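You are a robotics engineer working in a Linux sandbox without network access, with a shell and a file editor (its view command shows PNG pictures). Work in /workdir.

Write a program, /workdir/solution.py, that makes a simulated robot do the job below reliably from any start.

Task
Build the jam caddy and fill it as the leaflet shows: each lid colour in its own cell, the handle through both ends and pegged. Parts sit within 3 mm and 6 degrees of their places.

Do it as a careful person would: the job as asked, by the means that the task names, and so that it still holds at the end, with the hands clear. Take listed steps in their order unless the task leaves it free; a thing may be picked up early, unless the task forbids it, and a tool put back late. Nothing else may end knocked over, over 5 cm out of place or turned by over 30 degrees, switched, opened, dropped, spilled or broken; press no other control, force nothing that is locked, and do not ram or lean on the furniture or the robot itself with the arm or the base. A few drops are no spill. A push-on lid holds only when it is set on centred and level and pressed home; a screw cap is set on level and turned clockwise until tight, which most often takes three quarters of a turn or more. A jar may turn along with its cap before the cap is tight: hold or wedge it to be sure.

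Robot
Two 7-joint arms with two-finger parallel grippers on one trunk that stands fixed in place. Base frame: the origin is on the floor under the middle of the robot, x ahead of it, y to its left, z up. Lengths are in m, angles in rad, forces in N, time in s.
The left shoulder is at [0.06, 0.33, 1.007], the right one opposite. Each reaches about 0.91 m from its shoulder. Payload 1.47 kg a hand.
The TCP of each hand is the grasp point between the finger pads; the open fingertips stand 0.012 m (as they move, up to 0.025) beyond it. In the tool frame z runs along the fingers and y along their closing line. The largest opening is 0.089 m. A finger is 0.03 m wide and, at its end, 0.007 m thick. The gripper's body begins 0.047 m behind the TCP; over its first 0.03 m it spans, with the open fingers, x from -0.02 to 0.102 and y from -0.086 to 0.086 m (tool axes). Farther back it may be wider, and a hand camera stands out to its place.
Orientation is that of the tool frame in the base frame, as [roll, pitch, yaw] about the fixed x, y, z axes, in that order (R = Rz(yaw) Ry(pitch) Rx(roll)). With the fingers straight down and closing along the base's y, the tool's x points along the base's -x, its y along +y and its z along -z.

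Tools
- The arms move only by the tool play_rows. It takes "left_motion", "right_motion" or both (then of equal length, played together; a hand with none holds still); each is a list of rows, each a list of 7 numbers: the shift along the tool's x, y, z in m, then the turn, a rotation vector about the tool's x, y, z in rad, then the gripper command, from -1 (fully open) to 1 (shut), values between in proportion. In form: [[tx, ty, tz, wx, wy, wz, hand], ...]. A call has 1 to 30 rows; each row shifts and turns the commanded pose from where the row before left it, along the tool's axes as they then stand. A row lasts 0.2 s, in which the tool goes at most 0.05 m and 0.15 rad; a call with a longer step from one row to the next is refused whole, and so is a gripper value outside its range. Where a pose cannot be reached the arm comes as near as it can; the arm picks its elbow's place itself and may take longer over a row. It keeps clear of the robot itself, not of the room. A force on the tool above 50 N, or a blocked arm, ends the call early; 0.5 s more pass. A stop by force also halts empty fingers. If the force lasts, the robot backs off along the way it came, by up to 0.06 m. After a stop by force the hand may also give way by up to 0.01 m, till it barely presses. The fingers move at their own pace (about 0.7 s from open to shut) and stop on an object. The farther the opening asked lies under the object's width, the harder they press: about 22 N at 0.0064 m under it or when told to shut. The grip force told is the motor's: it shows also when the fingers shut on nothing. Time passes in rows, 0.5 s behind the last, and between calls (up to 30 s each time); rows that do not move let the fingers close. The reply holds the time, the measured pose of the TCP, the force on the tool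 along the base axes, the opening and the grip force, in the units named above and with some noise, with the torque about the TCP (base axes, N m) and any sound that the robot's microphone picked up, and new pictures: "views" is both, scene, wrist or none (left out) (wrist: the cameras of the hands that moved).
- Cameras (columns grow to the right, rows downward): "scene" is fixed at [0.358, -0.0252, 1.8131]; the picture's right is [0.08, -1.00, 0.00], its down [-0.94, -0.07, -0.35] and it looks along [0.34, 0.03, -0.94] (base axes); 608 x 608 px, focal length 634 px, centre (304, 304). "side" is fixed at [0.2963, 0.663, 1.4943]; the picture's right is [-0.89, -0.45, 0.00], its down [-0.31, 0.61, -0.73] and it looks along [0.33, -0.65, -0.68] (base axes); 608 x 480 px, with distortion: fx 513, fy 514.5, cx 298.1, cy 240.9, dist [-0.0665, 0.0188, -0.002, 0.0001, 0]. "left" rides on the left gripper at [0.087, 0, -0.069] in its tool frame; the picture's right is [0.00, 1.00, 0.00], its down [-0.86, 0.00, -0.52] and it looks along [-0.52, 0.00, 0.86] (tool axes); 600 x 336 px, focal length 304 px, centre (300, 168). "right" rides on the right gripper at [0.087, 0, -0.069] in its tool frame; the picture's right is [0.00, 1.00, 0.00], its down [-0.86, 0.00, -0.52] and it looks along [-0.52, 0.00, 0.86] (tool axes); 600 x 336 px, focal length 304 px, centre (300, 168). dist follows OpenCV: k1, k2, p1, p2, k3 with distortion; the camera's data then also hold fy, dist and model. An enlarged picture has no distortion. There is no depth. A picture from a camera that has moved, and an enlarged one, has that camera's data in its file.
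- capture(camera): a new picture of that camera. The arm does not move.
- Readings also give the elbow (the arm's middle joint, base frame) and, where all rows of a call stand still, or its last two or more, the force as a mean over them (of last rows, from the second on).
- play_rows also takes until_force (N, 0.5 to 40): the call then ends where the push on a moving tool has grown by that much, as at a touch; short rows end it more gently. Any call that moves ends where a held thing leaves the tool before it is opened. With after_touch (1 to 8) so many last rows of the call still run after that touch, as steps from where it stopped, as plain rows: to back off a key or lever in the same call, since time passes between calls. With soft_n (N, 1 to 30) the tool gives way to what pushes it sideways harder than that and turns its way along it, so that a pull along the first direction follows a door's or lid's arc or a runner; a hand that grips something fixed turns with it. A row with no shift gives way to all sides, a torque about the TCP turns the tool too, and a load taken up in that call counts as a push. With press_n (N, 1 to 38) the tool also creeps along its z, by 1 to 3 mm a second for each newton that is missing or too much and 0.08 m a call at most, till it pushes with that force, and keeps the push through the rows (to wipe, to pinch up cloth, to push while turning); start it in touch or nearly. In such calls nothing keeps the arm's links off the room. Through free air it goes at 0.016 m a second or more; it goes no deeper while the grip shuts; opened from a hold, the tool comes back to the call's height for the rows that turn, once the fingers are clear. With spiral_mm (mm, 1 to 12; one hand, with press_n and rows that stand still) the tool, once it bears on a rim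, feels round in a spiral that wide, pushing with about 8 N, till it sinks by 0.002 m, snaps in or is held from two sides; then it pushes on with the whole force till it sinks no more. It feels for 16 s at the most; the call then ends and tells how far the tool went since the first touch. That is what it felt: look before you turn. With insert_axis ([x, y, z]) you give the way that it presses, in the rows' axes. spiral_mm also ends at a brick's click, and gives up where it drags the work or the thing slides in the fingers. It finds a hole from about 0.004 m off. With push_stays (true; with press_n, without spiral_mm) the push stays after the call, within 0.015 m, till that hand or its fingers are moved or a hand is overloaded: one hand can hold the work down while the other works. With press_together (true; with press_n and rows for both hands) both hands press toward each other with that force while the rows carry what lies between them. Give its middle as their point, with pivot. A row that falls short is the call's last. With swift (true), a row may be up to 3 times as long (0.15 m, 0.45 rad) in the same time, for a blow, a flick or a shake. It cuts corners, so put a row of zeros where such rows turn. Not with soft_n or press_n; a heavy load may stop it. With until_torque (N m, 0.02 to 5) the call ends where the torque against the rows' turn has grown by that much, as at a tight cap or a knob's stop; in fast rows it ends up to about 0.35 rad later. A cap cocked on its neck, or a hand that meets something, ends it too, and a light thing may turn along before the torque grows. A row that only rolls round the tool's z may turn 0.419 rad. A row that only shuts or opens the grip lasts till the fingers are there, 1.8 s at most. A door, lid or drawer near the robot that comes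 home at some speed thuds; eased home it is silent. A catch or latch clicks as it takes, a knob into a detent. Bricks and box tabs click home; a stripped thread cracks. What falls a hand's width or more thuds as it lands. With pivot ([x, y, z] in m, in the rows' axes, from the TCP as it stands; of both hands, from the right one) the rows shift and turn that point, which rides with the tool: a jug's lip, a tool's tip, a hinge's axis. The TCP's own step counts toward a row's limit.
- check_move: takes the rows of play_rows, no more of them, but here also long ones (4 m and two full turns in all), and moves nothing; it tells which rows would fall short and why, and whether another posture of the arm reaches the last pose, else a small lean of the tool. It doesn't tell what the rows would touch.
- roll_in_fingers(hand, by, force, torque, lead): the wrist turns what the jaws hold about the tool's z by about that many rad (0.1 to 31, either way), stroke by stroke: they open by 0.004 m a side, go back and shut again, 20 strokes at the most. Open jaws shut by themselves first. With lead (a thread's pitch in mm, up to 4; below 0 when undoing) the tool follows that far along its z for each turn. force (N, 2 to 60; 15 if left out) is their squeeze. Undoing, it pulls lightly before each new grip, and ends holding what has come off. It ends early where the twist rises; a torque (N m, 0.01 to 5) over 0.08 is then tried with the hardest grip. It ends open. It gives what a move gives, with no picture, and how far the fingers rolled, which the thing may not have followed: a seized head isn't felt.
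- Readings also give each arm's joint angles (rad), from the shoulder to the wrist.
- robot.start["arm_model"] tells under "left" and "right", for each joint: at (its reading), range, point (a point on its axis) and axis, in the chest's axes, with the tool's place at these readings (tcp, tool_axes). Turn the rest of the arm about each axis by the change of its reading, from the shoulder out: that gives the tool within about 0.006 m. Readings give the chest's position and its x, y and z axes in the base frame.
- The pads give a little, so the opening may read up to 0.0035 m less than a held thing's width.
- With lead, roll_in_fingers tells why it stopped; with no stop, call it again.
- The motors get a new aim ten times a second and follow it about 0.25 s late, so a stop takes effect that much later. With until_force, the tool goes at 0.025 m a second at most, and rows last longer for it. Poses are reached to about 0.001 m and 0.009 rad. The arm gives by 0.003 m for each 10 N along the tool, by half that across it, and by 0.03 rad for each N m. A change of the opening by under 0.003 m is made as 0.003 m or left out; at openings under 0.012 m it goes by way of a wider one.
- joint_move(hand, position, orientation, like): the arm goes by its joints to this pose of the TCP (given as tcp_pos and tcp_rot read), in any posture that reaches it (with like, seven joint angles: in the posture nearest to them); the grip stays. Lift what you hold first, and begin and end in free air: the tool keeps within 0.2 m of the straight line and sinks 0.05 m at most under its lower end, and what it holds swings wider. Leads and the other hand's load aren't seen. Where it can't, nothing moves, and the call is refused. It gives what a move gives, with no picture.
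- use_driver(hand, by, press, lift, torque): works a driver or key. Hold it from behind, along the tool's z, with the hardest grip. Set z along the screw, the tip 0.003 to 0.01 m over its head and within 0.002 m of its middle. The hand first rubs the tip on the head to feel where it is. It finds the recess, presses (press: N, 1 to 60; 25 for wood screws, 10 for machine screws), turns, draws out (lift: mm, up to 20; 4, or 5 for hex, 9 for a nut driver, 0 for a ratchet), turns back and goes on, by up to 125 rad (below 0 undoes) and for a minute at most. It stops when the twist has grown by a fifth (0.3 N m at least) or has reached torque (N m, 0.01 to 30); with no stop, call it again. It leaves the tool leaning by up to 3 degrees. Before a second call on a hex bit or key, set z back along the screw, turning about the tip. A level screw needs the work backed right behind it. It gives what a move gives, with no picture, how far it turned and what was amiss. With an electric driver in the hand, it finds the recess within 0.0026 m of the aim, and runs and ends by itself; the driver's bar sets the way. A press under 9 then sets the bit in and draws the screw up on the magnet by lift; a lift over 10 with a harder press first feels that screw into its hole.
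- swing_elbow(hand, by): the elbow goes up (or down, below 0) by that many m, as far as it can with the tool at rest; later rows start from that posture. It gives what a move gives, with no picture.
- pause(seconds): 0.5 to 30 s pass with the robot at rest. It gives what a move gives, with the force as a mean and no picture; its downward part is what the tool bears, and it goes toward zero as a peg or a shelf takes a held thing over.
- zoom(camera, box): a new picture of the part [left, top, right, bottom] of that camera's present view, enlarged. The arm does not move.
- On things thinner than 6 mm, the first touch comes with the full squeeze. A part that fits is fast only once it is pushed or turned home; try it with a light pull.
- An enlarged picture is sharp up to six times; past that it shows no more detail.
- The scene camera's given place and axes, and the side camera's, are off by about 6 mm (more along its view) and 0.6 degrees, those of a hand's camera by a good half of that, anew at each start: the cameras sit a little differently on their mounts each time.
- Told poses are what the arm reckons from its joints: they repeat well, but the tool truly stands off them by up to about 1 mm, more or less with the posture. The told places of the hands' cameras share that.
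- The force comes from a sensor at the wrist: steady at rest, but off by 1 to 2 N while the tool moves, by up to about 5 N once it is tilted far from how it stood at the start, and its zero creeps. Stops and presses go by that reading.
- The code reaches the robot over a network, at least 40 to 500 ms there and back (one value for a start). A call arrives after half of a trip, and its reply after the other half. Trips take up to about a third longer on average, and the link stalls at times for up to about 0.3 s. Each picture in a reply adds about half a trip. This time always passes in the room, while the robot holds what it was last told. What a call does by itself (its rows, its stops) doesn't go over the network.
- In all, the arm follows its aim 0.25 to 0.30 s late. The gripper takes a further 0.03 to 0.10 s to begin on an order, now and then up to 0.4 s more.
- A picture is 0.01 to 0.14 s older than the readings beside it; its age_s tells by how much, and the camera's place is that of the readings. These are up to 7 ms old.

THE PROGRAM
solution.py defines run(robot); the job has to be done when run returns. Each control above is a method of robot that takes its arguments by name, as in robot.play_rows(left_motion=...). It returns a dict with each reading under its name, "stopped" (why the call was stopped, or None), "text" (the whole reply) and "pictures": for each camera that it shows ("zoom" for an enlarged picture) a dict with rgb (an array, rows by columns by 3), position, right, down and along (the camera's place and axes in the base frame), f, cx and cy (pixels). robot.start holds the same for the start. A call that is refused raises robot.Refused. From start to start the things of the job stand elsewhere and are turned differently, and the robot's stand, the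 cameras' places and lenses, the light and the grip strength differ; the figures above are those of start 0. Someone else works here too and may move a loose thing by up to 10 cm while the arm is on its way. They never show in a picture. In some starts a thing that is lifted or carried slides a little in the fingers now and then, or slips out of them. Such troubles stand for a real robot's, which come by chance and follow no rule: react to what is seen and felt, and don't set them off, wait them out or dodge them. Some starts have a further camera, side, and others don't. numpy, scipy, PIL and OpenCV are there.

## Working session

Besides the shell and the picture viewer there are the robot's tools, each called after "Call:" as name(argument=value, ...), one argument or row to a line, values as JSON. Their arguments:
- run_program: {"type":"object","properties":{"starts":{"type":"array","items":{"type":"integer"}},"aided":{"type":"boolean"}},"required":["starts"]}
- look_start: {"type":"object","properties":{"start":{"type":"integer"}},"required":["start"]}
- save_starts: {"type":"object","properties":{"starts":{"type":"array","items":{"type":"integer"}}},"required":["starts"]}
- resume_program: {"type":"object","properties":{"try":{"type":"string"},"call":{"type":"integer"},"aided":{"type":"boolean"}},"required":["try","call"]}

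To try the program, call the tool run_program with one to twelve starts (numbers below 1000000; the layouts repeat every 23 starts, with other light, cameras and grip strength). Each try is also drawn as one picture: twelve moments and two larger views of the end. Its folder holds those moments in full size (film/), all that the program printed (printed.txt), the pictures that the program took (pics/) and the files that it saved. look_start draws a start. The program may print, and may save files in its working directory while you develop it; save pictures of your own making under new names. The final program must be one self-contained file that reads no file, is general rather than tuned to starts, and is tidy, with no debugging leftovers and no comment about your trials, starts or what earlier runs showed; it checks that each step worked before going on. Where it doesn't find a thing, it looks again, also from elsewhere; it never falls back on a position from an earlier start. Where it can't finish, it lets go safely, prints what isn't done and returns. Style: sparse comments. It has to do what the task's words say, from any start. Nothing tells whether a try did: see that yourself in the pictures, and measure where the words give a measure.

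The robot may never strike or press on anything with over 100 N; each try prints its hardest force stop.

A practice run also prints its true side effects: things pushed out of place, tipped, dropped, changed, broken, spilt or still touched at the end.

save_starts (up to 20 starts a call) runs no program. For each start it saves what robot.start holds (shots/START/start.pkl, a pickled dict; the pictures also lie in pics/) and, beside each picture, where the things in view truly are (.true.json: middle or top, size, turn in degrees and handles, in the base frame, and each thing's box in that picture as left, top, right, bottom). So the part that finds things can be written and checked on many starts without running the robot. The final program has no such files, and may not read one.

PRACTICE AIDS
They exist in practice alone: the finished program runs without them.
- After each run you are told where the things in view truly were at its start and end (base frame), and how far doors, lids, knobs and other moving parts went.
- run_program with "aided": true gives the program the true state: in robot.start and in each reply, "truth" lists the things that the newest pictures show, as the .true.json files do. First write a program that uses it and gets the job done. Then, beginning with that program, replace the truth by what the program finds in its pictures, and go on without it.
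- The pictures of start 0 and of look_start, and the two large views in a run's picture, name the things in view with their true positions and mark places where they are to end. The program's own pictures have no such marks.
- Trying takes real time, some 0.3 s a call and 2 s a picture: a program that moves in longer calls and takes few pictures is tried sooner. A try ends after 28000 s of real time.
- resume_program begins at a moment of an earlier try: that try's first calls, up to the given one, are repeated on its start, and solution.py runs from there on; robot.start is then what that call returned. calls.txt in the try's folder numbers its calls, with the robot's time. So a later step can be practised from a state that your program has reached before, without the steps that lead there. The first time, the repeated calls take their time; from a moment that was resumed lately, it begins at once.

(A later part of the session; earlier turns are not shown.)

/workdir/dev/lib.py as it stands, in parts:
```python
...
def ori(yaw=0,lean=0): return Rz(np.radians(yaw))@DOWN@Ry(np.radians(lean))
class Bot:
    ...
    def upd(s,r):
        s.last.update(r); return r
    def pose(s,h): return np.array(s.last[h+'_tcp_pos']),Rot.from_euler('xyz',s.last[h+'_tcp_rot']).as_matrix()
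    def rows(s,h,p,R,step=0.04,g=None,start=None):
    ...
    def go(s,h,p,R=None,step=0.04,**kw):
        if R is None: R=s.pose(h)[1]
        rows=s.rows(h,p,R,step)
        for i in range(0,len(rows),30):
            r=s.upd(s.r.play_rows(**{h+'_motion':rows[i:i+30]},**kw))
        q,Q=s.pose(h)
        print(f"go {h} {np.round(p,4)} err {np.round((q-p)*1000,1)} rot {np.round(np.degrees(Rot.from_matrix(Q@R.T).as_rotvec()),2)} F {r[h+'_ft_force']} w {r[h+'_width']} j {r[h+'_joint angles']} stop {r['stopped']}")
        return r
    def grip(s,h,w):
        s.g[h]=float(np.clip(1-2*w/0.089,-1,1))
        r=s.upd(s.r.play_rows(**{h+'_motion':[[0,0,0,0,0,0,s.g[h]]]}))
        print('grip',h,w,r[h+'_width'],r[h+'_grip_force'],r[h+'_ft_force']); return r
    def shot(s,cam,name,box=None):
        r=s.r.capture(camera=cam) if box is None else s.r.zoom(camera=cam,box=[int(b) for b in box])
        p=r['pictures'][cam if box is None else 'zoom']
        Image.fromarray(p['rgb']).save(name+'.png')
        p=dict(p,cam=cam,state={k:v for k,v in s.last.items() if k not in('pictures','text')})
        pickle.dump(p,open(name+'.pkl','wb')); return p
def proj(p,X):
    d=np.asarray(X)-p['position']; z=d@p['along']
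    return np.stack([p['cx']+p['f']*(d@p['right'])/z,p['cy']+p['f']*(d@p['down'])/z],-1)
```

```bash
cd /workdir
cat >> dev/lib.py <<'EOF'
CAM=np.array([0.087,0,-0.069]); CA=np.array([-0.5182,0,0.8553])
def view(target,R,dist):
    return np.array(target)-R@(CAM+CA*dist)
def box(p,X,m=5):
    u=proj(p,X); lo=u.min(0)-m; hi=u.max(0)+m
    H,W=p['rgb'].shape[:2]
    return [max(0,lo[0]),max(0,lo[1]),min(W,hi[0]),min(H,hi[1])]
EOF
cat > solution.py <<'EOF'
import sys; sys.path.insert(0,'/workdir/dev')
from lib import *
def run(robot):
    b=Bot(robot); L='left'
    r=b.upd(robot.swing_elbow(hand='right',by=0.1)); print(r['right_elbow'],r['right_joint angles'])
    R=ori(-1,-20); g=np.array([0.746+0.0016,0.0895,0.858])
    b.grip(L,0.04)
    b.go(L,g+[-0.02,0,0.08],R)
    b.go(L,g+[0,0,0.0],R,0.01)
    b.shot(L,'a0')
    b.grip(L,0.0)
    for k in range(1,5):
        b.go(L,g+[-0.03*k,0,0.0],R,0.01)
        print(b.last['left_wrist_torque'])
    b.grip(L,0.04)
    b.go(L,g+[-0.14,0,0.08],R,0.02)
    b.grip(L,0.089)
    c=np.array([0.626,0.002,0.77])
    for i,(yaw,lean,roll,d) in enumerate([(0,0,0,.24),(0,25,0,.24),(45,10,0,.24),(90,0,0,.24),(90,-20,0,.24),(135,-10,0,.24),(180,-20,0,.24),(225,-10,0,.24),(270,10,0,.24)]):
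        R=ori(yaw,lean)
        if yaw in (135,180,225): R=Rot.from_rotvec(np.radians([-10,-15,0])).as_matrix()@ori(yaw,0)
        p=view(c,R,d)
        print(robot.check_move(left_motion=b.rows(L,p,R))['text'][:100])
        b.go(L,p,R); b.upd(robot.pause(seconds=0.5))
        b.shot(L,f'v{i}')
        b.shot(L,f'vz{i}',[120,40,480,242])
    b.go(L,[0.5,0.3,1.0],ori(270))
    b.shot('scene','s0',[220,300,400,480])
EOF
```

```text
(no output)
```

Call:
run_program(
  starts=[0],
)

```text
start 0: the program ran to its end; ended at 58 s after 60 calls; force stops 0; side effects: none; picture: runs/005_start0/film.png
truly, at the start (base frame, m): caddy frame middle [0.746, 0.0, 0.795], turned -91.0 degrees; side slat middle [0.6, 0.302, 0.748], turned -91.0 degrees; side slat middle [0.655, 0.301, 0.748], turned -91.0 degrees; long divider middle [0.713, 0.3, 0.748], turned -91.0 degrees; short divider middle [0.772, 0.37, 0.748], turned -91.0 degrees; short divider middle [0.771, 0.225, 0.748], turned -91.0 degrees; strawberry jam jar middle [0.683, -0.294, 0.76], turned -116.0 degrees; apricot jam jar middle [0.597, -0.378, 0.76], turned -99.0 degrees; plum jam jar middle [0.684, -0.209, 0.76], turned -82.0 degrees; gooseberry jam jar middle [0.598, -0.293, 0.76], turned -115.0 degrees; blueberry jam jar middle [0.682, -0.379, 0.76], turned -98.0 degrees; lemon jam jar middle [0.599, -0.208, 0.76], turned -81.0 degrees; handle bar middle [0.763, -0.29, 0.749], turned -91.0 degrees; peg middle [0.603, 0.162, 0.752], turned -91.0 degrees; peg middle [0.673, 0.161, 0.752], turned -91.0 degrees
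truly, at the end (base frame, m): caddy frame middle [0.627, 0.001, 0.795], turned -91.0 degrees; side slat middle [0.6, 0.302, 0.748], turned -91.0 degrees; side slat middle [0.655, 0.301, 0.748], turned -91.0 degrees; long divider middle [0.713, 0.3, 0.748], turned -91.0 degrees; short divider middle [0.772, 0.37, 0.748], turned -91.0 degrees; short divider middle [0.771, 0.225, 0.748], turned -91.0 degrees; strawberry jam jar middle [0.683, -0.294, 0.76], turned -116.0 degrees; apricot jam jar middle [0.597, -0.378, 0.76], turned -99.0 degrees; plum jam jar middle [0.684, -0.209, 0.76], turned -82.0 degrees; gooseberry jam jar middle [0.598, -0.293, 0.76], turned -115.0 degrees; blueberry jam jar middle [0.682, -0.379, 0.76], turned -98.0 degrees; lemon jam jar middle [0.599, -0.208, 0.76], turned -81.0 degrees; handle bar middle [0.763, -0.29, 0.749], turned -91.0 degrees; peg middle [0.603, 0.162, 0.752], turned -91.0 degrees; peg middle [0.673, 0.161, 0.752], turned -91.0 degrees
 None
[0.02, 0.03, 0.07]
go left [0.6276 0.0895 0.858 ] err [0.3 0.2 0.1] rot [0.2  0.17 0.29] F [0.7, 0.1, -0.1] w 0.0079 j [0.745, 0.449, -0.34, 1.918, -0.009, 0.485, -2.688] stop None
[0.05, 0.06, 0.08]
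grip left 0.04 0.0396 0.0 [0.2, 0.0, -0.3]
go left [0.6076 0.0895 0.938 ] err [0.4 0.  0. ] rot [ 0.09  0.12 -0.26] F [0.2, -0.2, -0.4] w 0.0396 j [0.82, 0.269, -0.398, 1.923, -0.066, 0.651, -2.665] stop None
grip left 0.089 0.0887 0.0 [0.2, -0.2, -0.4]
every row is in reach
go left [0.5886 0.002  0.9063] err [0.8 0.  0.4] rot [ 0.21 -0.17  0.21] F [0.1, 0.2, -0.1] w 0.0887 j [0.744, 0.586, -0.253, 1.424, 0.147, 1.15, -2.667] stop None
left hand would fall short: row 3, 4 (row 3: the arm is stretched; short by 0.013 m and 0.087 rad; n
go left [0.6497 0.002  0.9093] err [-26.9   0.5  -2. ] rot [  0.11 -11.31   0.23] F [-0.4, -0.5, -0.2] w 0.0887 j [0.531, 1.077, -0.164, 0.539, 0.25, 1.747, -2.684] stop None
every row is in reach
go left [ 0.6167 -0.0073  0.9107] err [-0.3  0.1 -0.5] rot [-0.04  0.08 -0.11] F [-0.2, -0.2, -0.8] w 0.0887 j [0.682, 0.766, -0.332, 1.126, 0.403, 1.36, -2.028] stop None
every row is in reach
go left [ 0.626  -0.0354  0.9063] err [0.3 0.2 0. ] rot [ 0.34 -0.32  0.1 ] F [-0.2, -0.1, -0.3] w 0.0887 j [0.838, 0.853, -0.483, 1.037, 0.361, 1.328, -1.154] stop None
left hand would fall short: row 2, 3 (row 2: the arm is stretched; short by 0.009 m and 0.052 rad; n
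go left [ 0.626  -0.0797  0.8853] err [-1.2 23.8 10.3] rot [-10.03  -0.09  -0.04] F [0.1, -0.4, -0.2] w 0.0887 j [0.738, 1.164, -0.387, 0.45, 0.206, 1.649, -1.002] stop None
every row is in reach
go left [ 0.6158 -0.      0.9109] err [-0.7 -0.1  0.1] rot [0.13 0.14 0.07] F [0.3, -0.4, -0.2] w 0.0887 j [0.934, 0.48, -0.466, 1.721, 0.349, 0.698, -0.475] stop None
every row is in reach
go left [0.627  0.0262 0.9092] err [ 0.4 -0.4 -0. ] rot [-0.44 -0.22  0.31] F [-0.1, 0.3, -0.7] w 0.0887 j [1.012, 0.508, -0.616, 1.733, 0.492, 0.707, 0.176] stop None
every row is in reach
go left [0.617  0.052  0.9018] err [-0.2 -0.  -0. ] rot [0.02 0.25 0.08] F [-0.1, -0.3, -0.5] w 0.0887 j [1.136, 0.506, -0.78, 1.817, 0.607, 0.714, 0.845] stop None
every row is in reach
go left [0.626  0.0151 0.9107] err [-0.2 -0.   0. ] rot [ 0.31 -0.37  0.23] F [0.4, -0.5, -0.4] w 0.0887 j [1.016, 0.942, -0.878, 1.054, 0.506, 1.456, 1.871] stop None
go left [0.5 0.3 1. ] err [ 0.2  0.2 -1.5] rot [-0.17 -0.09  0.01] F [-0.2, -0.5, -0.4] w 0.0887 j [1.976, 0.291, -2.021, 2.068, 0.283, 1.216, 1.408] stop None
```

```bash
cd /workdir
python3 - <<'EOF'
from PIL import Image
d='runs/005_start0/'
W=Image.new('RGB',(1200,336*4))
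for i,n in enumerate(['v0','vz0','v3','vz3','v5','vz5','v6','vz8']):
    W.paste(Image.open(d+n+'.png'),((i%2)*600,(i//2)*336))
W.save('/tmp/v2.png')
EOF
head -12 runs/005_start0/printed.txt | cut -c1-200
```

```text
[0.0059, -0.37, 1.2969] [0.511, -0.401, -0.169, 2.07, -0.066, 1.468, -2.777]
grip left 0.04 0.0403 0.1 [0.1, -0.3, -0.1]
go left [0.7276 0.0895 0.938 ] err [ 0.3 -0.4  0.9] rot [-0.03  0.12 -0.02] F [0.1, -0.5, -0.2] w 0.0403 j [0.588, 0.644, -0.297, 1.358, 0.077, 0.833, -2.824] stop None
go left [0.7476 0.0895 0.858 ] err [-0.2  0.2 -0.5] rot [ 0.08 -0.23 -0.09] F [0.3, -0.2, -0.2] w 0.0403 j [0.541, 0.798, -0.255, 1.34, 0.084, 0.693, -2.822] stop None
grip left 0.0 0.0079 22.0 [1.3, -1.3, 1.4]
go left [0.7176 0.0895 0.858 ] err [ 1.   0.5 -0.3] rot [ 0.03 -0.4   0.23] F [1.1, 0.4, 2.2] w 0.0079 j [0.611, 0.703, -0.3, 1.511, 0.098, 0.62, -2.815] stop None
[0.02, -0.2, 0.18]
go left [0.6876 0.0895 0.858 ] err [-0.6  0.  -0.2] rot [-0.08  0.12 -0.15] F [1.0, 0.0, -0.1] w 0.0079 j [0.649, 0.609, -0.304, 1.663, 0.072, 0.569, -2.789] stop None
[0.01, -0.16, 0.12]
go left [0.6576 0.0895 0.858 ] err [ 0.1 -0.1 -0.1] rot [-0.08  0.18 -0.21] F [0.5, 0.1, 0.0] w 0.0079 j [0.691, 0.527, -0.316, 1.798, 0.038, 0.52, -2.751] stop None
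[0.02, 0.03, 0.07]
go left [0.6276 0.0895 0.858 ] err [0.3 0.2 0.1] rot [0.2  0.17 0.29] F [0.7, 0.1, -0.1] w 0.0079 j [0.745, 0.449, -0.34, 1.918, -0.009, 0.485, -2.688] stop None
```

View /tmp/v2.png

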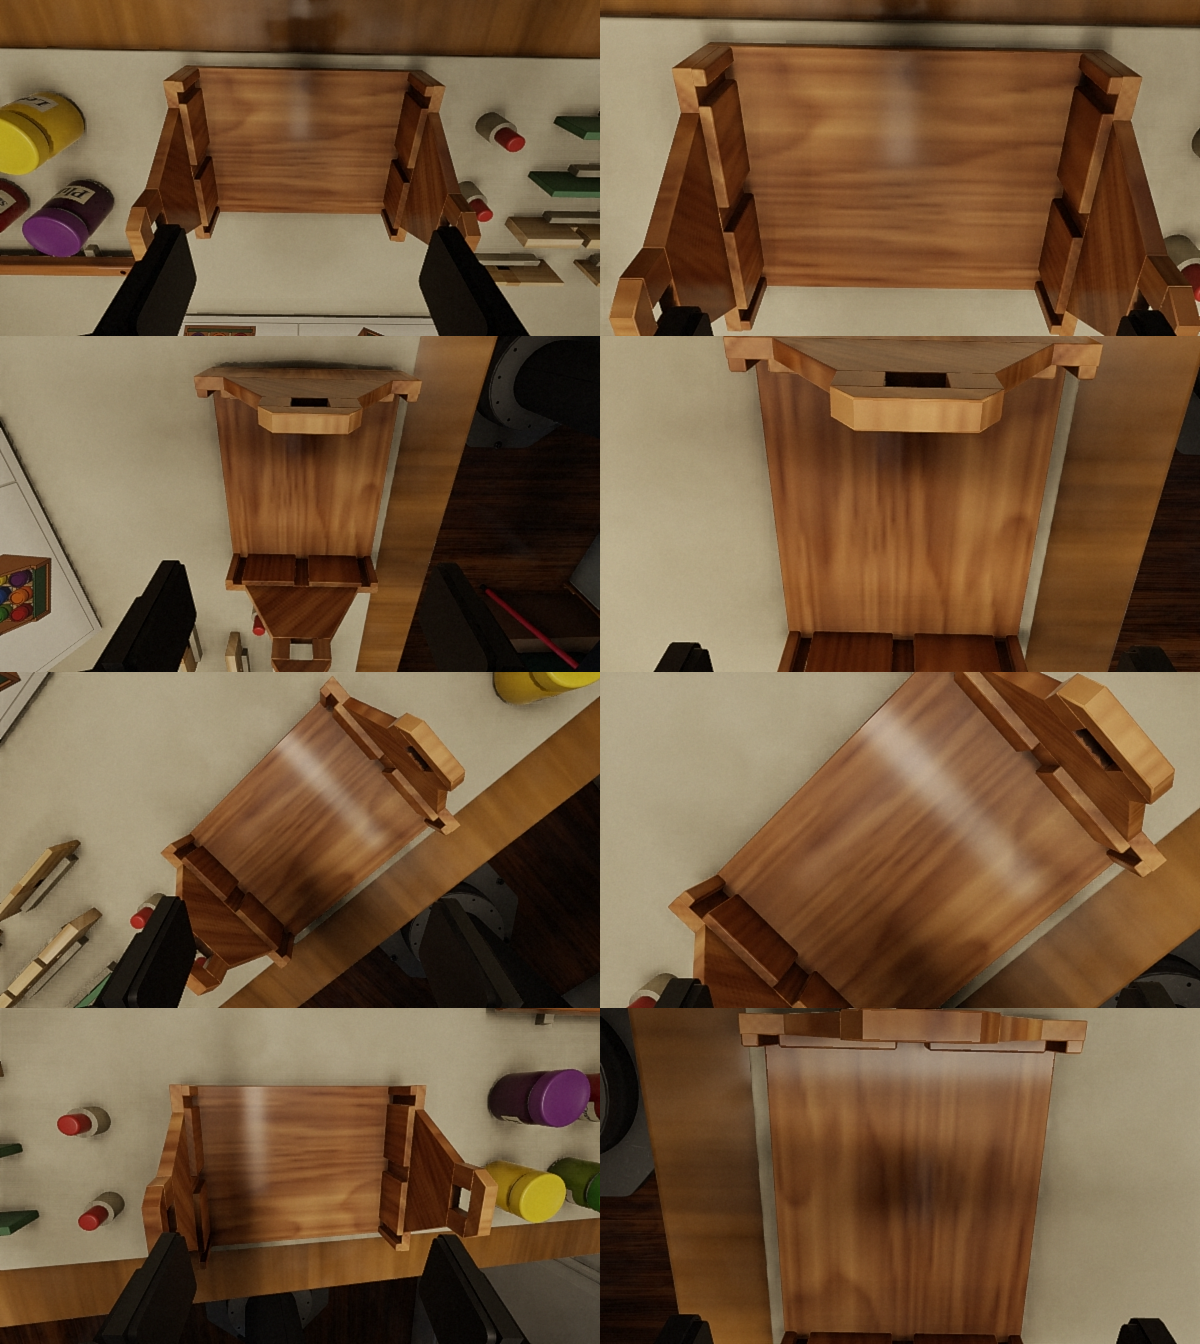

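```bash
cd /workdir; cat >> dev/lib.py <<'EOF'
def camof(b,h):
    p,R=b.pose(h)
    return dict(position=p+R@CAM,right=R[:,1],down=R@np.array([-0.8553,0,-0.5182]),along=R@CA,f=304.1,cx=300,cy=168)
def zoomat(b,h,X,name,z):
    u=proj(camof(b,h),np.array(X)); w,hh=600/z,336/z
    l=np.clip(u[0]-w/2,0,600-w); t=np.clip(u[1]-hh/2,0,336-hh)
    return b.shot(h,name,[l,t,l+w,t+hh])
EOF
cat > solution.py <<'EOF'
import sys; sys.path.insert(0,'/workdir/dev')
from lib import *
import lib
lib.print=lambda *a:None
def run(robot):
    b=Bot(robot); L='left'
    r=b.upd(robot.swing_elbow(hand='right',by=0.1))
    R=ori(-1,-20); g=np.array([0.746+0.0016,0.0895,0.858])
    b.grip(L,0.04)
    b.go(L,g+[-0.02,0,0.08],R)
    b.go(L,g+[0,0,0.0],R,0.01)
    b.grip(L,0.0)
    b.go(L,g+[-0.12,0,0.0],R,0.01)
    b.grip(L,0.04)
    b.go(L,g+[-0.14,0,0.08],R,0.02)
    b.grip(L,0.089)
    c=np.array([0.627,0.001,0.731])
    def at(p,R):
        b.go(L,p,R); b.upd(robot.pause(seconds=0.5))
    at([0.627,0.03,0.9],ori(90))
    at([0.627,0.03,0.9],ori(270,0)@np.eye(3)) if 0 else None
    at([0.627,0.03,0.9],ori(180,0)) if 0 else None
    zoomat(b,L,c+[0,0.085,0.025],'d0',3)
    zoomat(b,L,c+[0.05,0.085,0.025],'d1',6)
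    zoomat(b,L,c+[-0.05,0.085,0.025],'d2',6)
    zoomat(b,L,c+[0,0.085,0.11],'d3',5)
    at([0.627,0.10,0.92],ori(90,-10))
    zoomat(b,L,c+[0,0.085,0.11],'d4',5)
    zoomat(b,L,c+[0,0.085,0.025],'d5',3)
    at([0.627,0.17,0.90],ori(90,0))
    zoomat(b,L,c+[0.0,0.085,0.04],'d6',2)
    zoomat(b,L,c+[0.05,0.085,0.04],'d7',6)
    at([0.66,0.30,0.86],ori(90,0))
    b.shot(L,'p0')
    at([0.70,0.30,0.84],ori(0+20,-10))
    b.shot(L,'p1')
    zoomat(b,L,[0.713,0.3,0.75],'p2',2.5)
    zoomat(b,L,[0.771,0.225,0.75],'p3',4)
    zoomat(b,L,[0.655,0.37,0.75],'p4',5)
    at([0.66,0.20,0.83],ori(20,-10))
    b.shot(L,'p5')
    zoomat(b,L,[0.673,0.161,0.755],'p6',5)
    at([0.68,0.33,0.86],ori(130,0))
    b.shot(L,'p7')
    at([0.5,0.4,0.98],ori(90,0))
    L='right'
    at([0.62,-0.25,0.90],ori(-20,-10)); print(b.last['right_elbow'],b.last['right_joint angles'])
    b.shot(L,'r0')
    zoomat(b,L,[0.684,-0.209,0.765],'r1',4)
    at([0.72,-0.24,0.87],ori(-20,-10))
    b.shot(L,'r2')
    zoomat(b,L,[0.765,-0.185,0.75],'r3',6)
    at([0.68,-0.26,0.89],ori(-90,0))
    b.shot(L,'r4')
    at([0.68,-0.30,0.89],ori(-150,0))
    b.shot(L,'r5')
    at([0.62,-0.10,0.92],ori(-90,15))
    b.shot(L,'r6'); print(b.last['right_elbow'],b.last['right_joint angles'])
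EOF
```

```text
(no output)
```

Call:
run_program(
  starts=[0],
)

```text
start 0: the program ran to its end; ended at 72 s after 58 calls; force stops 0; side effects: none; picture: runs/006_start0/film.png
truly, at the start (base frame, m): caddy frame middle [0.746, 0.0, 0.795], turned -91.0 degrees; side slat middle [0.6, 0.302, 0.748], turned -91.0 degrees; side slat middle [0.655, 0.301, 0.748], turned -91.0 degrees; long divider middle [0.713, 0.3, 0.748], turned -91.0 degrees; short divider middle [0.772, 0.37, 0.748], turned -91.0 degrees; short divider middle [0.771, 0.225, 0.748], turned -91.0 degrees; strawberry jam jar middle [0.683, -0.294, 0.76], turned -116.0 degrees; apricot jam jar middle [0.597, -0.378, 0.76], turned -99.0 degrees; plum jam jar middle [0.684, -0.209, 0.76], turned -82.0 degrees; gooseberry jam jar middle [0.598, -0.293, 0.76], turned -115.0 degrees; blueberry jam jar middle [0.682, -0.379, 0.76], turned -98.0 degrees; lemon jam jar middle [0.599, -0.208, 0.76], turned -81.0 degrees; handle bar middle [0.763, -0.29, 0.749], turned -91.0 degrees; peg middle [0.603, 0.162, 0.752], turned -91.0 degrees; peg middle [0.673, 0.161, 0.752], turned -91.0 degrees
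truly, at the end (base frame, m): caddy frame middle [0.625, 0.001, 0.795], turned -91.0 degrees; side slat middle [0.6, 0.302, 0.748], turned -91.0 degrees; side slat middle [0.655, 0.301, 0.748], turned -91.0 degrees; long divider middle [0.713, 0.3, 0.748], turned -91.0 degrees; short divider middle [0.772, 0.37, 0.748], turned -91.0 degrees; short divider middle [0.771, 0.225, 0.748], turned -91.0 degrees; strawberry jam jar middle [0.683, -0.294, 0.76], turned -116.0 degrees; apricot jam jar middle [0.597, -0.378, 0.76], turned -99.0 degrees; plum jam jar middle [0.684, -0.209, 0.76], turned -82.0 degrees; gooseberry jam jar middle [0.598, -0.293, 0.76], turned -115.0 degrees; blueberry jam jar middle [0.682, -0.379, 0.76], turned -98.0 degrees; lemon jam jar middle [0.599, -0.208, 0.76], turned -81.0 degrees; handle bar middle [0.763, -0.29, 0.749], turned -91.0 degrees; peg middle [0.603, 0.162, 0.752], turned -91.0 degrees; peg middle [0.673, 0.161, 0.752], turned -91.0 degrees; cream work board middle [0.806, -0.001, 0.738], turned -91.0 degrees
[0.1869, -0.2899, 1.2731] [0.407, 0.29, -0.257, 1.927, -0.023, 0.784, -2.618]
[0.2148, -0.2522, 1.2488] [0.559, 0.45, -0.3, 1.634, 0.436, 1.037, -1.499]
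```

```bash
cd /workdir; cat > dev/mos.py <<'EOF'
import sys
from PIL import Image
def mos(files,cols,out='/tmp/v.png',scale=1.0):
    ims=[Image.open(f).convert('RGB') for f in files]
    if scale!=1: ims=[i.resize((int(i.width*scale),int(i.height*scale)),Image.LANCZOS) for i in ims]
    w=max(i.width for i in ims); h=max(i.height for i in ims)
    W=Image.new('RGB',(w*cols,h*((len(ims)+cols-1)//cols)))
    for k,i in enumerate(ims): W.paste(i,((k%cols)*w,(k//cols)*h))
    W.save(out)
if __name__=='__main__':
    d=sys.argv[1]; mos([f'{d}/{n}.png' for n in sys.argv[3:]],int(sys.argv[2]))
EOF
python3 dev/mos.py runs/006_start0 3 d0 d1 d2 d3 d4 d5 d6 d7 p2 p3 p4 p6 r1 r3 r6
```

```text
(no output)
```

View /tmp/v.png

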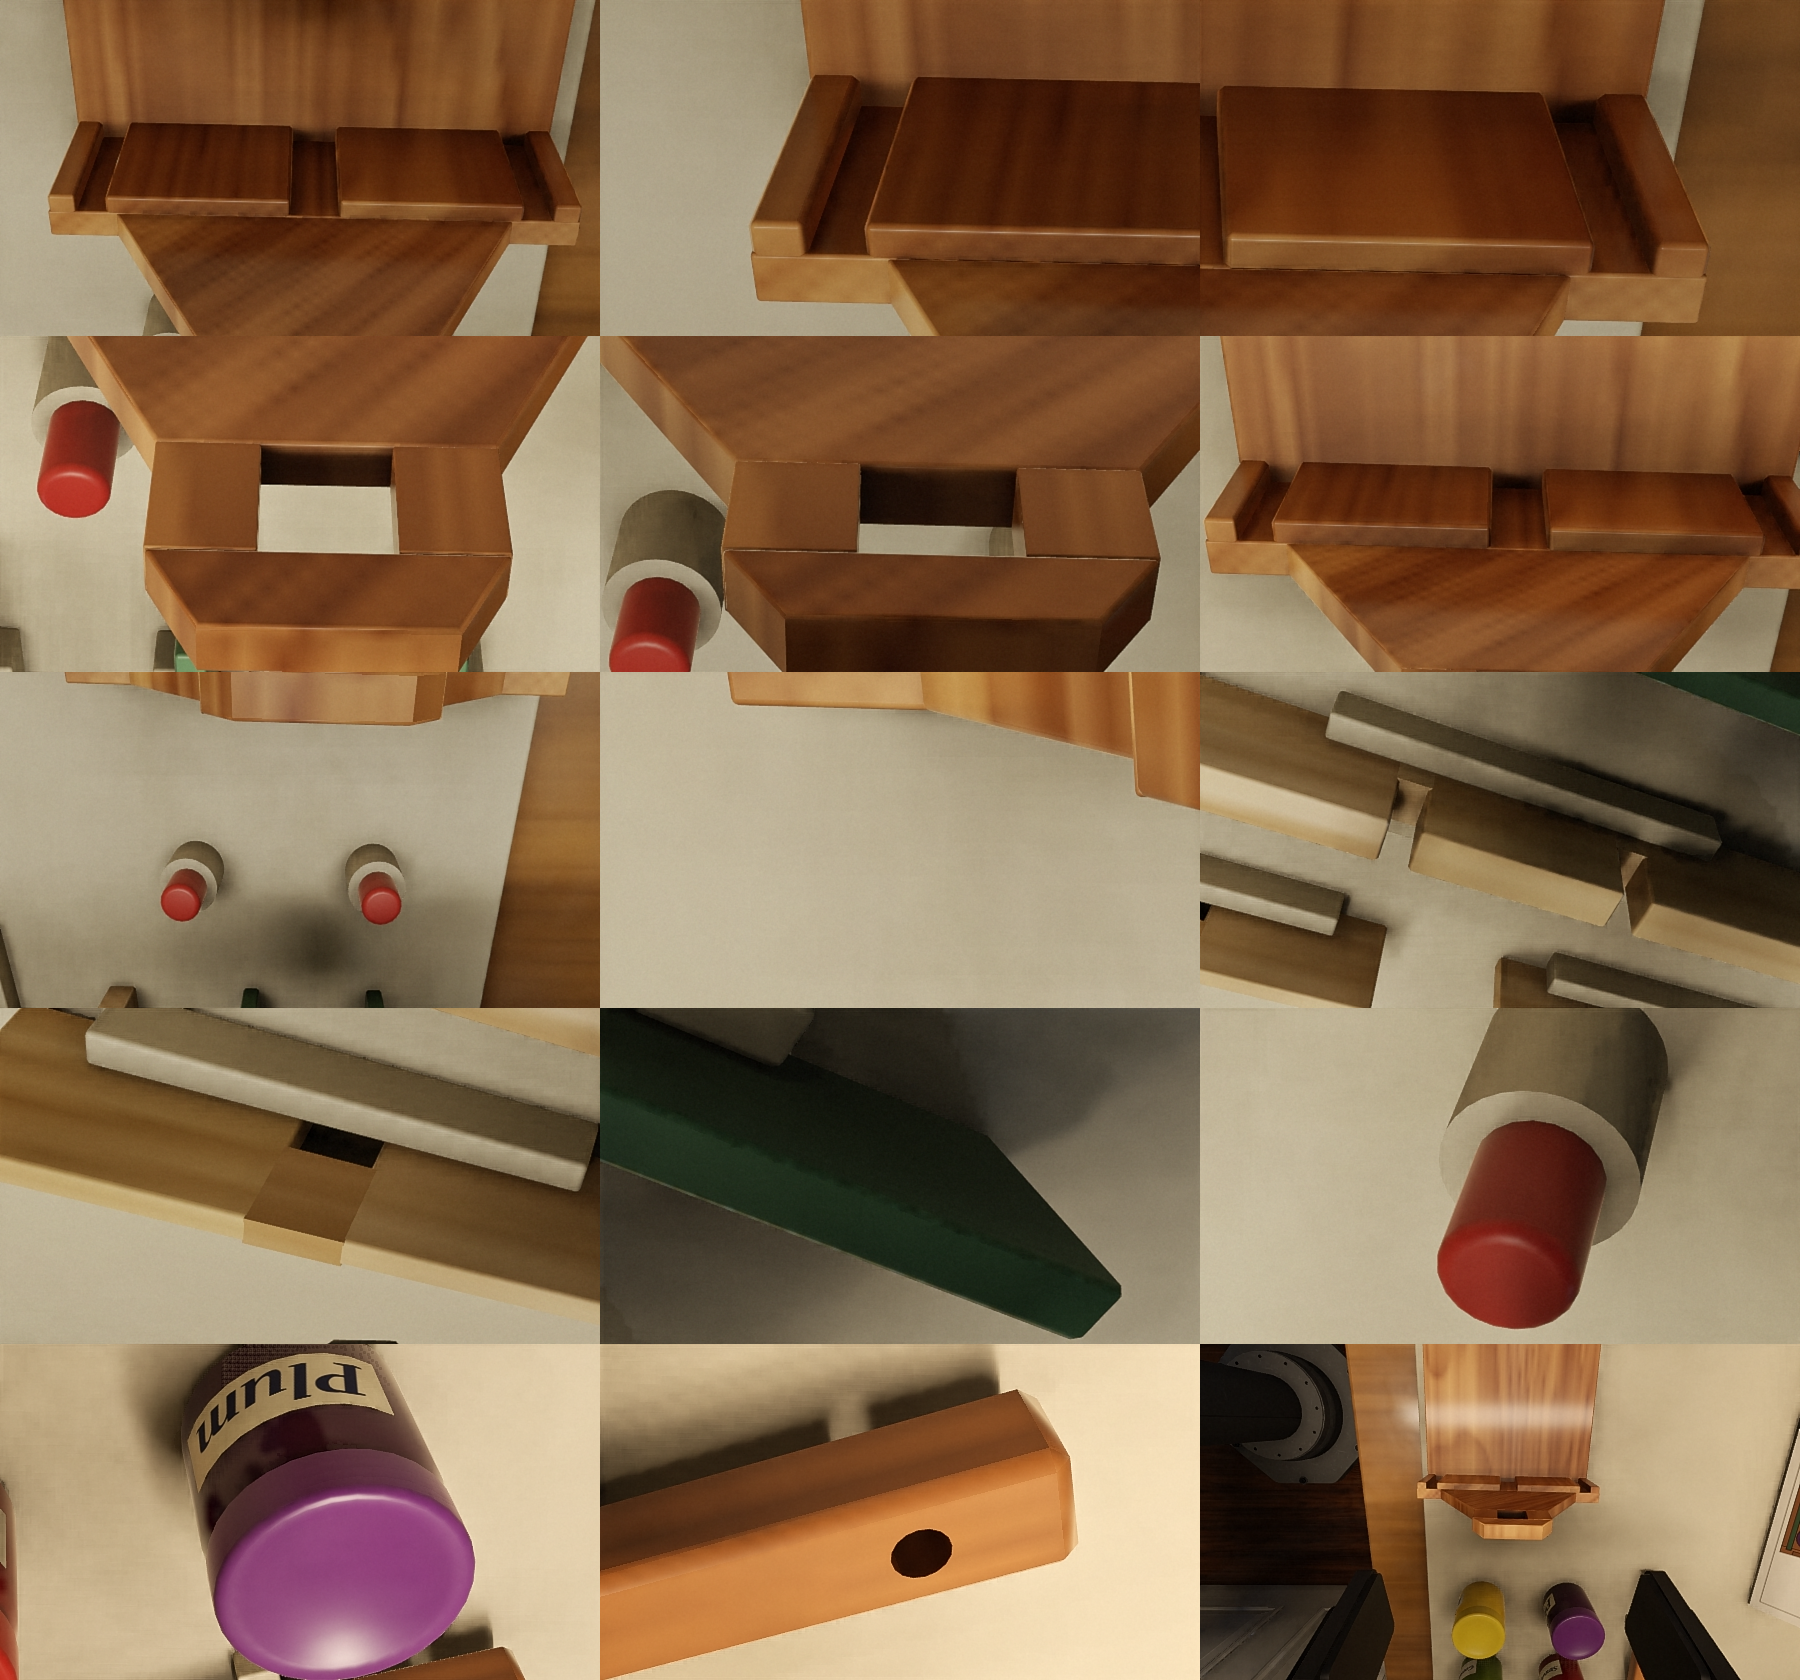

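```bash
cd /workdir
cat > dev/geo.py <<'EOF'
import numpy as np, pickle, cv2
from scipy.spatial.transform import Rotation as Rot
from scipy.spatial import ConvexHull
from scipy.ndimage import map_coordinates
def prism(poly,y0,y1):
    poly=np.array(poly,float); n=len(poly)
    V=np.array([[x,y,z] for y in (y0,y1) for x,z in poly])
    E=[(i,(i+1)%n) for i in range(n)]+[(n+i,n+(i+1)%n) for i in range(n)]+[(i,i+n) for i in range(n)]
    return V,E
def box(x0,x1,y0,y1,z0,z1): return prism([(x0,z0),(x1,z0),(x1,z1),(x0,z1)],y0,y1)
def planes(V): return np.unique(np.round(ConvexHull(V).equations,6),axis=0)
def structure(sol,step=1.5):
    PL=[planes(V) for V,E in sol]; idx=[]; off=0
    for V,E in sol:
        for a,b in E:
            L=np.linalg.norm(V[a]-V[b]); n=int((L-1.5)/step)
            if n<1: continue
            for t in (np.arange(n)-(n-1)/2)*step/L+0.5: idx.append((off+a,off+b,t))
        off+=len(V)
    idx=np.array(idx); P,T=points(sol,idx)
    U=np.cross(T,[0.37,0.51,0.77]); U/=np.linalg.norm(U,axis=1)[:,None]; W=np.cross(T,U)
    occ=np.zeros(len(P))
    for a in np.arange(36)*np.pi/18+0.013:
        Q=P+0.4*(np.cos(a)*U+np.sin(a)*W)
        occ+=np.any([(Q@p[:,:3].T+p[:,3]<0).all(1) for p in PL],0)/36
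    return idx[(occ<0.43)&(P[:,2]>0.5)],PL
def points(sol,idx):
    V=np.vstack([v for v,e in sol]); A=V[idx[:,0].astype(int)]; B=V[idx[:,1].astype(int)]
    T=B-A; return A+T*idx[:,2:],T/np.linalg.norm(T,axis=1)[:,None]
def visible(P,eye,PL,m=0.25):
    D=eye-P; ok=np.ones(len(P),bool)
    for p in PL:
        a=P@p[:,:3].T+p[:,3]+m; b=D@p[:,:3].T
        with np.errstate(all='ignore'): t=-a/b
        lo=np.where(b<0,t,0).max(1).clip(0); hi=np.where(b>0,t,1).min(1).clip(None,1)
        ok&=~(lo<hi)
    return ok
class View:
    def __init__(s,f):
        p=pickle.load(open(f,'rb')); s.p=p; s.name=f; s.cam=p['cam']
        s.R=Rot.from_matrix(np.array([p['right'],p['down'],p['along']]).T).as_matrix(); s.t=np.array(p['position'])*1000
        s.img=cv2.GaussianBlur(np.log(p['rgb'].astype(np.float32)+25),(0,0),0.8)
    def pose(s,m): return s.R@Rot.from_rotvec(np.radians(m[3:6])).as_matrix(), s.t+s.R@m[:3]
    def proj(s,X,m):
        R,t=s.pose(m); c=(X-t)@R; p=s.p
        return c[:,:2]/c[:,2:]*p['f']*(1+(m[6] if len(m)>6 else 0)/100)+[p['cx']-.5,p['cy']-.5]
    def measure(s,u,n,r):
        d=np.arange(-np.ceil(r)-1.5,np.ceil(r)+2,0.5); tg=np.c_[-n[:,1],n[:,0]]; prof=0
        for k in (-2,0,2):
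            q=(u[:,None]+n[:,None]*d[None,:,None]+k*tg[:,None]).astype(np.float32)
            prof=prof+cv2.remap(s.img,q[...,0],q[...,1],cv2.INTER_CUBIC,borderMode=cv2.BORDER_REPLICATE)/3
        g=np.linalg.norm(prof[:,2:]-prof[:,:-2],axis=2); d=d[1:-1]
        pk=(g[:,1:-1]>=g[:,2:])&(g[:,1:-1]>g[:,:-2])
        sc=pk*g[:,1:-1]*np.exp(-.5*(d[1:-1]/(0.7*r))**2); k=sc.argmax(1)+1; i=np.arange(len(u))
        a,b,c=g[i,k-1],g[i,k],g[i,k+1]
        return d[k]+0.25*(a-c)/np.minimum(a-2*b+c,-1e-9), np.where(sc.max(1)>0,b,0)
def world(P,q): return P@Rot.from_euler('z',q[3],degrees=True).as_matrix().T+q[:3]
def solve(objs,x,free,prior,radii=(4,3,2,1.5,1,.7,.7,.5,.5),draw=None):
    """objs: list of (model fn, pose key, views). x: dict name -> array"""
    keys=[(k,i) for k in free for i in range(len(x[k]))]; x0={k:np.array(v,float) for k,v in x.items()}
    for k in x: x[k]=np.array(x[k],float)
    for rad in radii:
        obs=[]
        for fn,pk,views in objs:
            sol=fn(x); idx,PL=structure(sol); P,T=points(sol,idx); q=x[pk]; Rq=Rot.from_euler('z',q[3],degrees=True).as_matrix()
            for v in views:
                m=x[v.cam]; R,t=v.pose(m); X=world(P,q); u=v.proj(X,m); n=v.proj(world(P+T*.1,q),m)-u
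                ln=np.linalg.norm(n,axis=1); n=np.c_[-n[:,1],n[:,0]]/ln[:,None]; H,W=v.img.shape[:2]
                ppm=v.p['f']/((X-t)@R[:,2])
                ok=visible(P,Rq.T@(t-q[:3]),PL)&(u[:,0]>4)&(u[:,0]<W-5)&(u[:,1]>4)&(u[:,1]<H-5)&(ln/ppm>.04)&(ppm>0)
                if ok.sum()<5: continue
                r=max(1.5,rad*np.median(ppm[ok])); d,g=v.measure(u[ok],n[ok],r)
                px=v.p['rgb'].max(2); uu=u[ok].astype(int); dark=cv2.erode(cv2.blur(px,(5,5)),np.ones((7,7)))[uu[:,1],uu[:,0]]<32
                w=np.clip(g/0.15,0,1)*~dark
                obs.append((fn,pk,v,idx[ok],u[ok]+n[ok]*d[:,None],n[ok],w,ppm[ok]))
        def res():
            sols={fn:fn(x) for fn,_,_ in objs}
            return np.concatenate([((v.proj(world(points(sols[fn],ix)[0],x[pk]),x[v.cam])-tg)*n).sum(1)/ppm for fn,pk,v,ix,tg,n,w,ppm in obs])
        w0=np.concatenate([o[6] for o in obs]); r0=res(); J=[]
        for k,i in keys:
            x[k][i]+=.01; J.append((res()-r0)/.01); x[k][i]-=.01
        J=np.array(J).T; dx=np.zeros(len(keys)); pw=np.array([1/np.broadcast_to(prior.get(k,10),x[k].shape)[i]**2 for k,i in keys])*.3; cur=np.array([x[k][i]-x0[k][i] for k,i in keys])
        for it in range(8):
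            e=r0+J@dx; w=w0/(1+(e/(rad*.35))**2)**2
            dx=np.linalg.solve(J.T@(J*w[:,None])+np.diag(pw),-J.T@(w*r0)-pw*cur)
        for (k,i),d in zip(keys,dx): x[k][i]+=d
    print('median |res| mm',np.median(np.abs(e[w0>.5])))
    ims={}
    o=0
    for fn,pk,v,ix,tg,n,w,ppm in obs:
        ee=e[o:o+len(w)]; o+=len(w)
        im=ims.setdefault(v.name,v.p['rgb'].copy()); u=v.proj(world(points(fn(x),ix)[0],x[pk]),x[v.cam])
        for a,b,c in zip(u,ee,w): cv2.circle(im,(int(a[0]*16),int(a[1]*16)),10,(0,255,0) if abs(b)<.3 and c>.3 else (0,128,255),-1,cv2.LINE_AA,4)
    return ims
def mosaic(ims,cols,out='/tmp/v.png'):
    ims=list(ims)
    while len(ims)%cols: ims.append(ims[0]*0)
    cv2.imwrite(out,np.vstack([np.hstack(ims[i:i+cols]) for i in range(0,len(ims),cols)])[...,::-1])
EOF
cat > dev/fitframe.py <<'EOF'
from geo import *
np.set_printoptions(precision=2,suppress=True,linewidth=150)
G=dict(W=70.5,Lo=93.5,Li=85.5,Lr=80.5,hb=8,h1=44,h2=44,post=64.5,rib1=55,rib0=7,tw=52,hw=23,hole=9,h3=98,h4=116,H=128,top=16)
def frame(x):
    g={k:x[k][0] for k in G}; W,Lo,Li,Lr,hb,h1,h2,post,rib1,rib0,tw,hw,hole,h3,h4,H,top=g.values()
    S=[box(-W,W,-Lo,Lo,0,hb)]
    for s in (1,-1):
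        S+=[box(-W,W,s*Li,s*Lo,hb,h1),prism([(-tw,h1),(tw,h1),(hw,h3),(-hw,h3)],s*Li,s*Lo),prism([(-hw,h4),(hw,h4),(top,H),(-top,H)],s*Li,s*Lo)]
        for t in (1,-1):
            S+=[box(t*post,t*W,s*Lr,s*Li,hb,h2),box(t*rib0,t*rib1,s*Lr,s*Li,hb,h2),box(t*hole,t*hw,s*Li,s*Lo,h3,h4)]
    return S
if __name__=='__main__':
    x={k:[v] for k,v in G.items()}
    x.update(left=np.zeros(7),right=np.zeros(7),a=[627,1,731,-1],b=[625,1,731,-1])
    A=[View(f'../runs/005_start0/v{z}{i}.pkl') for i in range(9) for z in ('','z')]
    B=[View(f'../runs/006_start0/d{i}.pkl') for i in range(8)]
    pr=dict(left=np.array([4,4,4,.5,.5,.5,1e-3]),a=np.array([5,5,.01,2]),b=np.array([5,5,.01,2]))
    solve([(frame,'a',A)],x,['left','a'],pr,(6,5,4,3,3,2,2))
    print(x['left'],x['a'])
    solve([(frame,'b',B)],x,['b'],pr,(4,3,2))
    ims=solve([(frame,'a',A),(frame,'b',B)],x,['left','a','b']+list(G),pr,(4,4,3,3,2,2,1.5,1.5,1,1,.7,.7,.5))
    print(x['left'],x['a'],x['b']); print({k:round(float(x[k][0]),2) for k in G})
    ims=list(ims.values()); mosaic([ims[i] for i in (1,11,18,19,20,21)],3)
EOF
cd dev; time python3 fitframe.py
```

```text
median |res| mm 0.39876816322921155
[-3.05 -2.42 -1.33 -0.25 -0.11 -0.5   0.  ] [626.99   0.32 731.02  -0.72]
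median |res| mm 0.412134078611343
median |res| mm 0.13728441947981668
[-3.11 -0.04 -1.79  0.15 -0.07 -0.4   0.  ] [626.91   0.5  731.02  -0.84] [624.9    1.41 731.    -1.22]
{'W': 70.22, 'Lo': 92.94, 'Li': 85.11, 'Lr': 80.55, 'hb': 8.74, 'h1': 46.64, 'h2': 45.72, 'post': 63.32, 'rib1': 54.94, 'rib0': 6.27, 'tw': 52.14, 'hw': 21.78, 'hole': 8.52, 'h3': 99.77, 'h4': 117.62, 'H': 127.78, 'top': 14.7}
real	0m10.004s
user	0m11.375s
sys	0m0.168s
```

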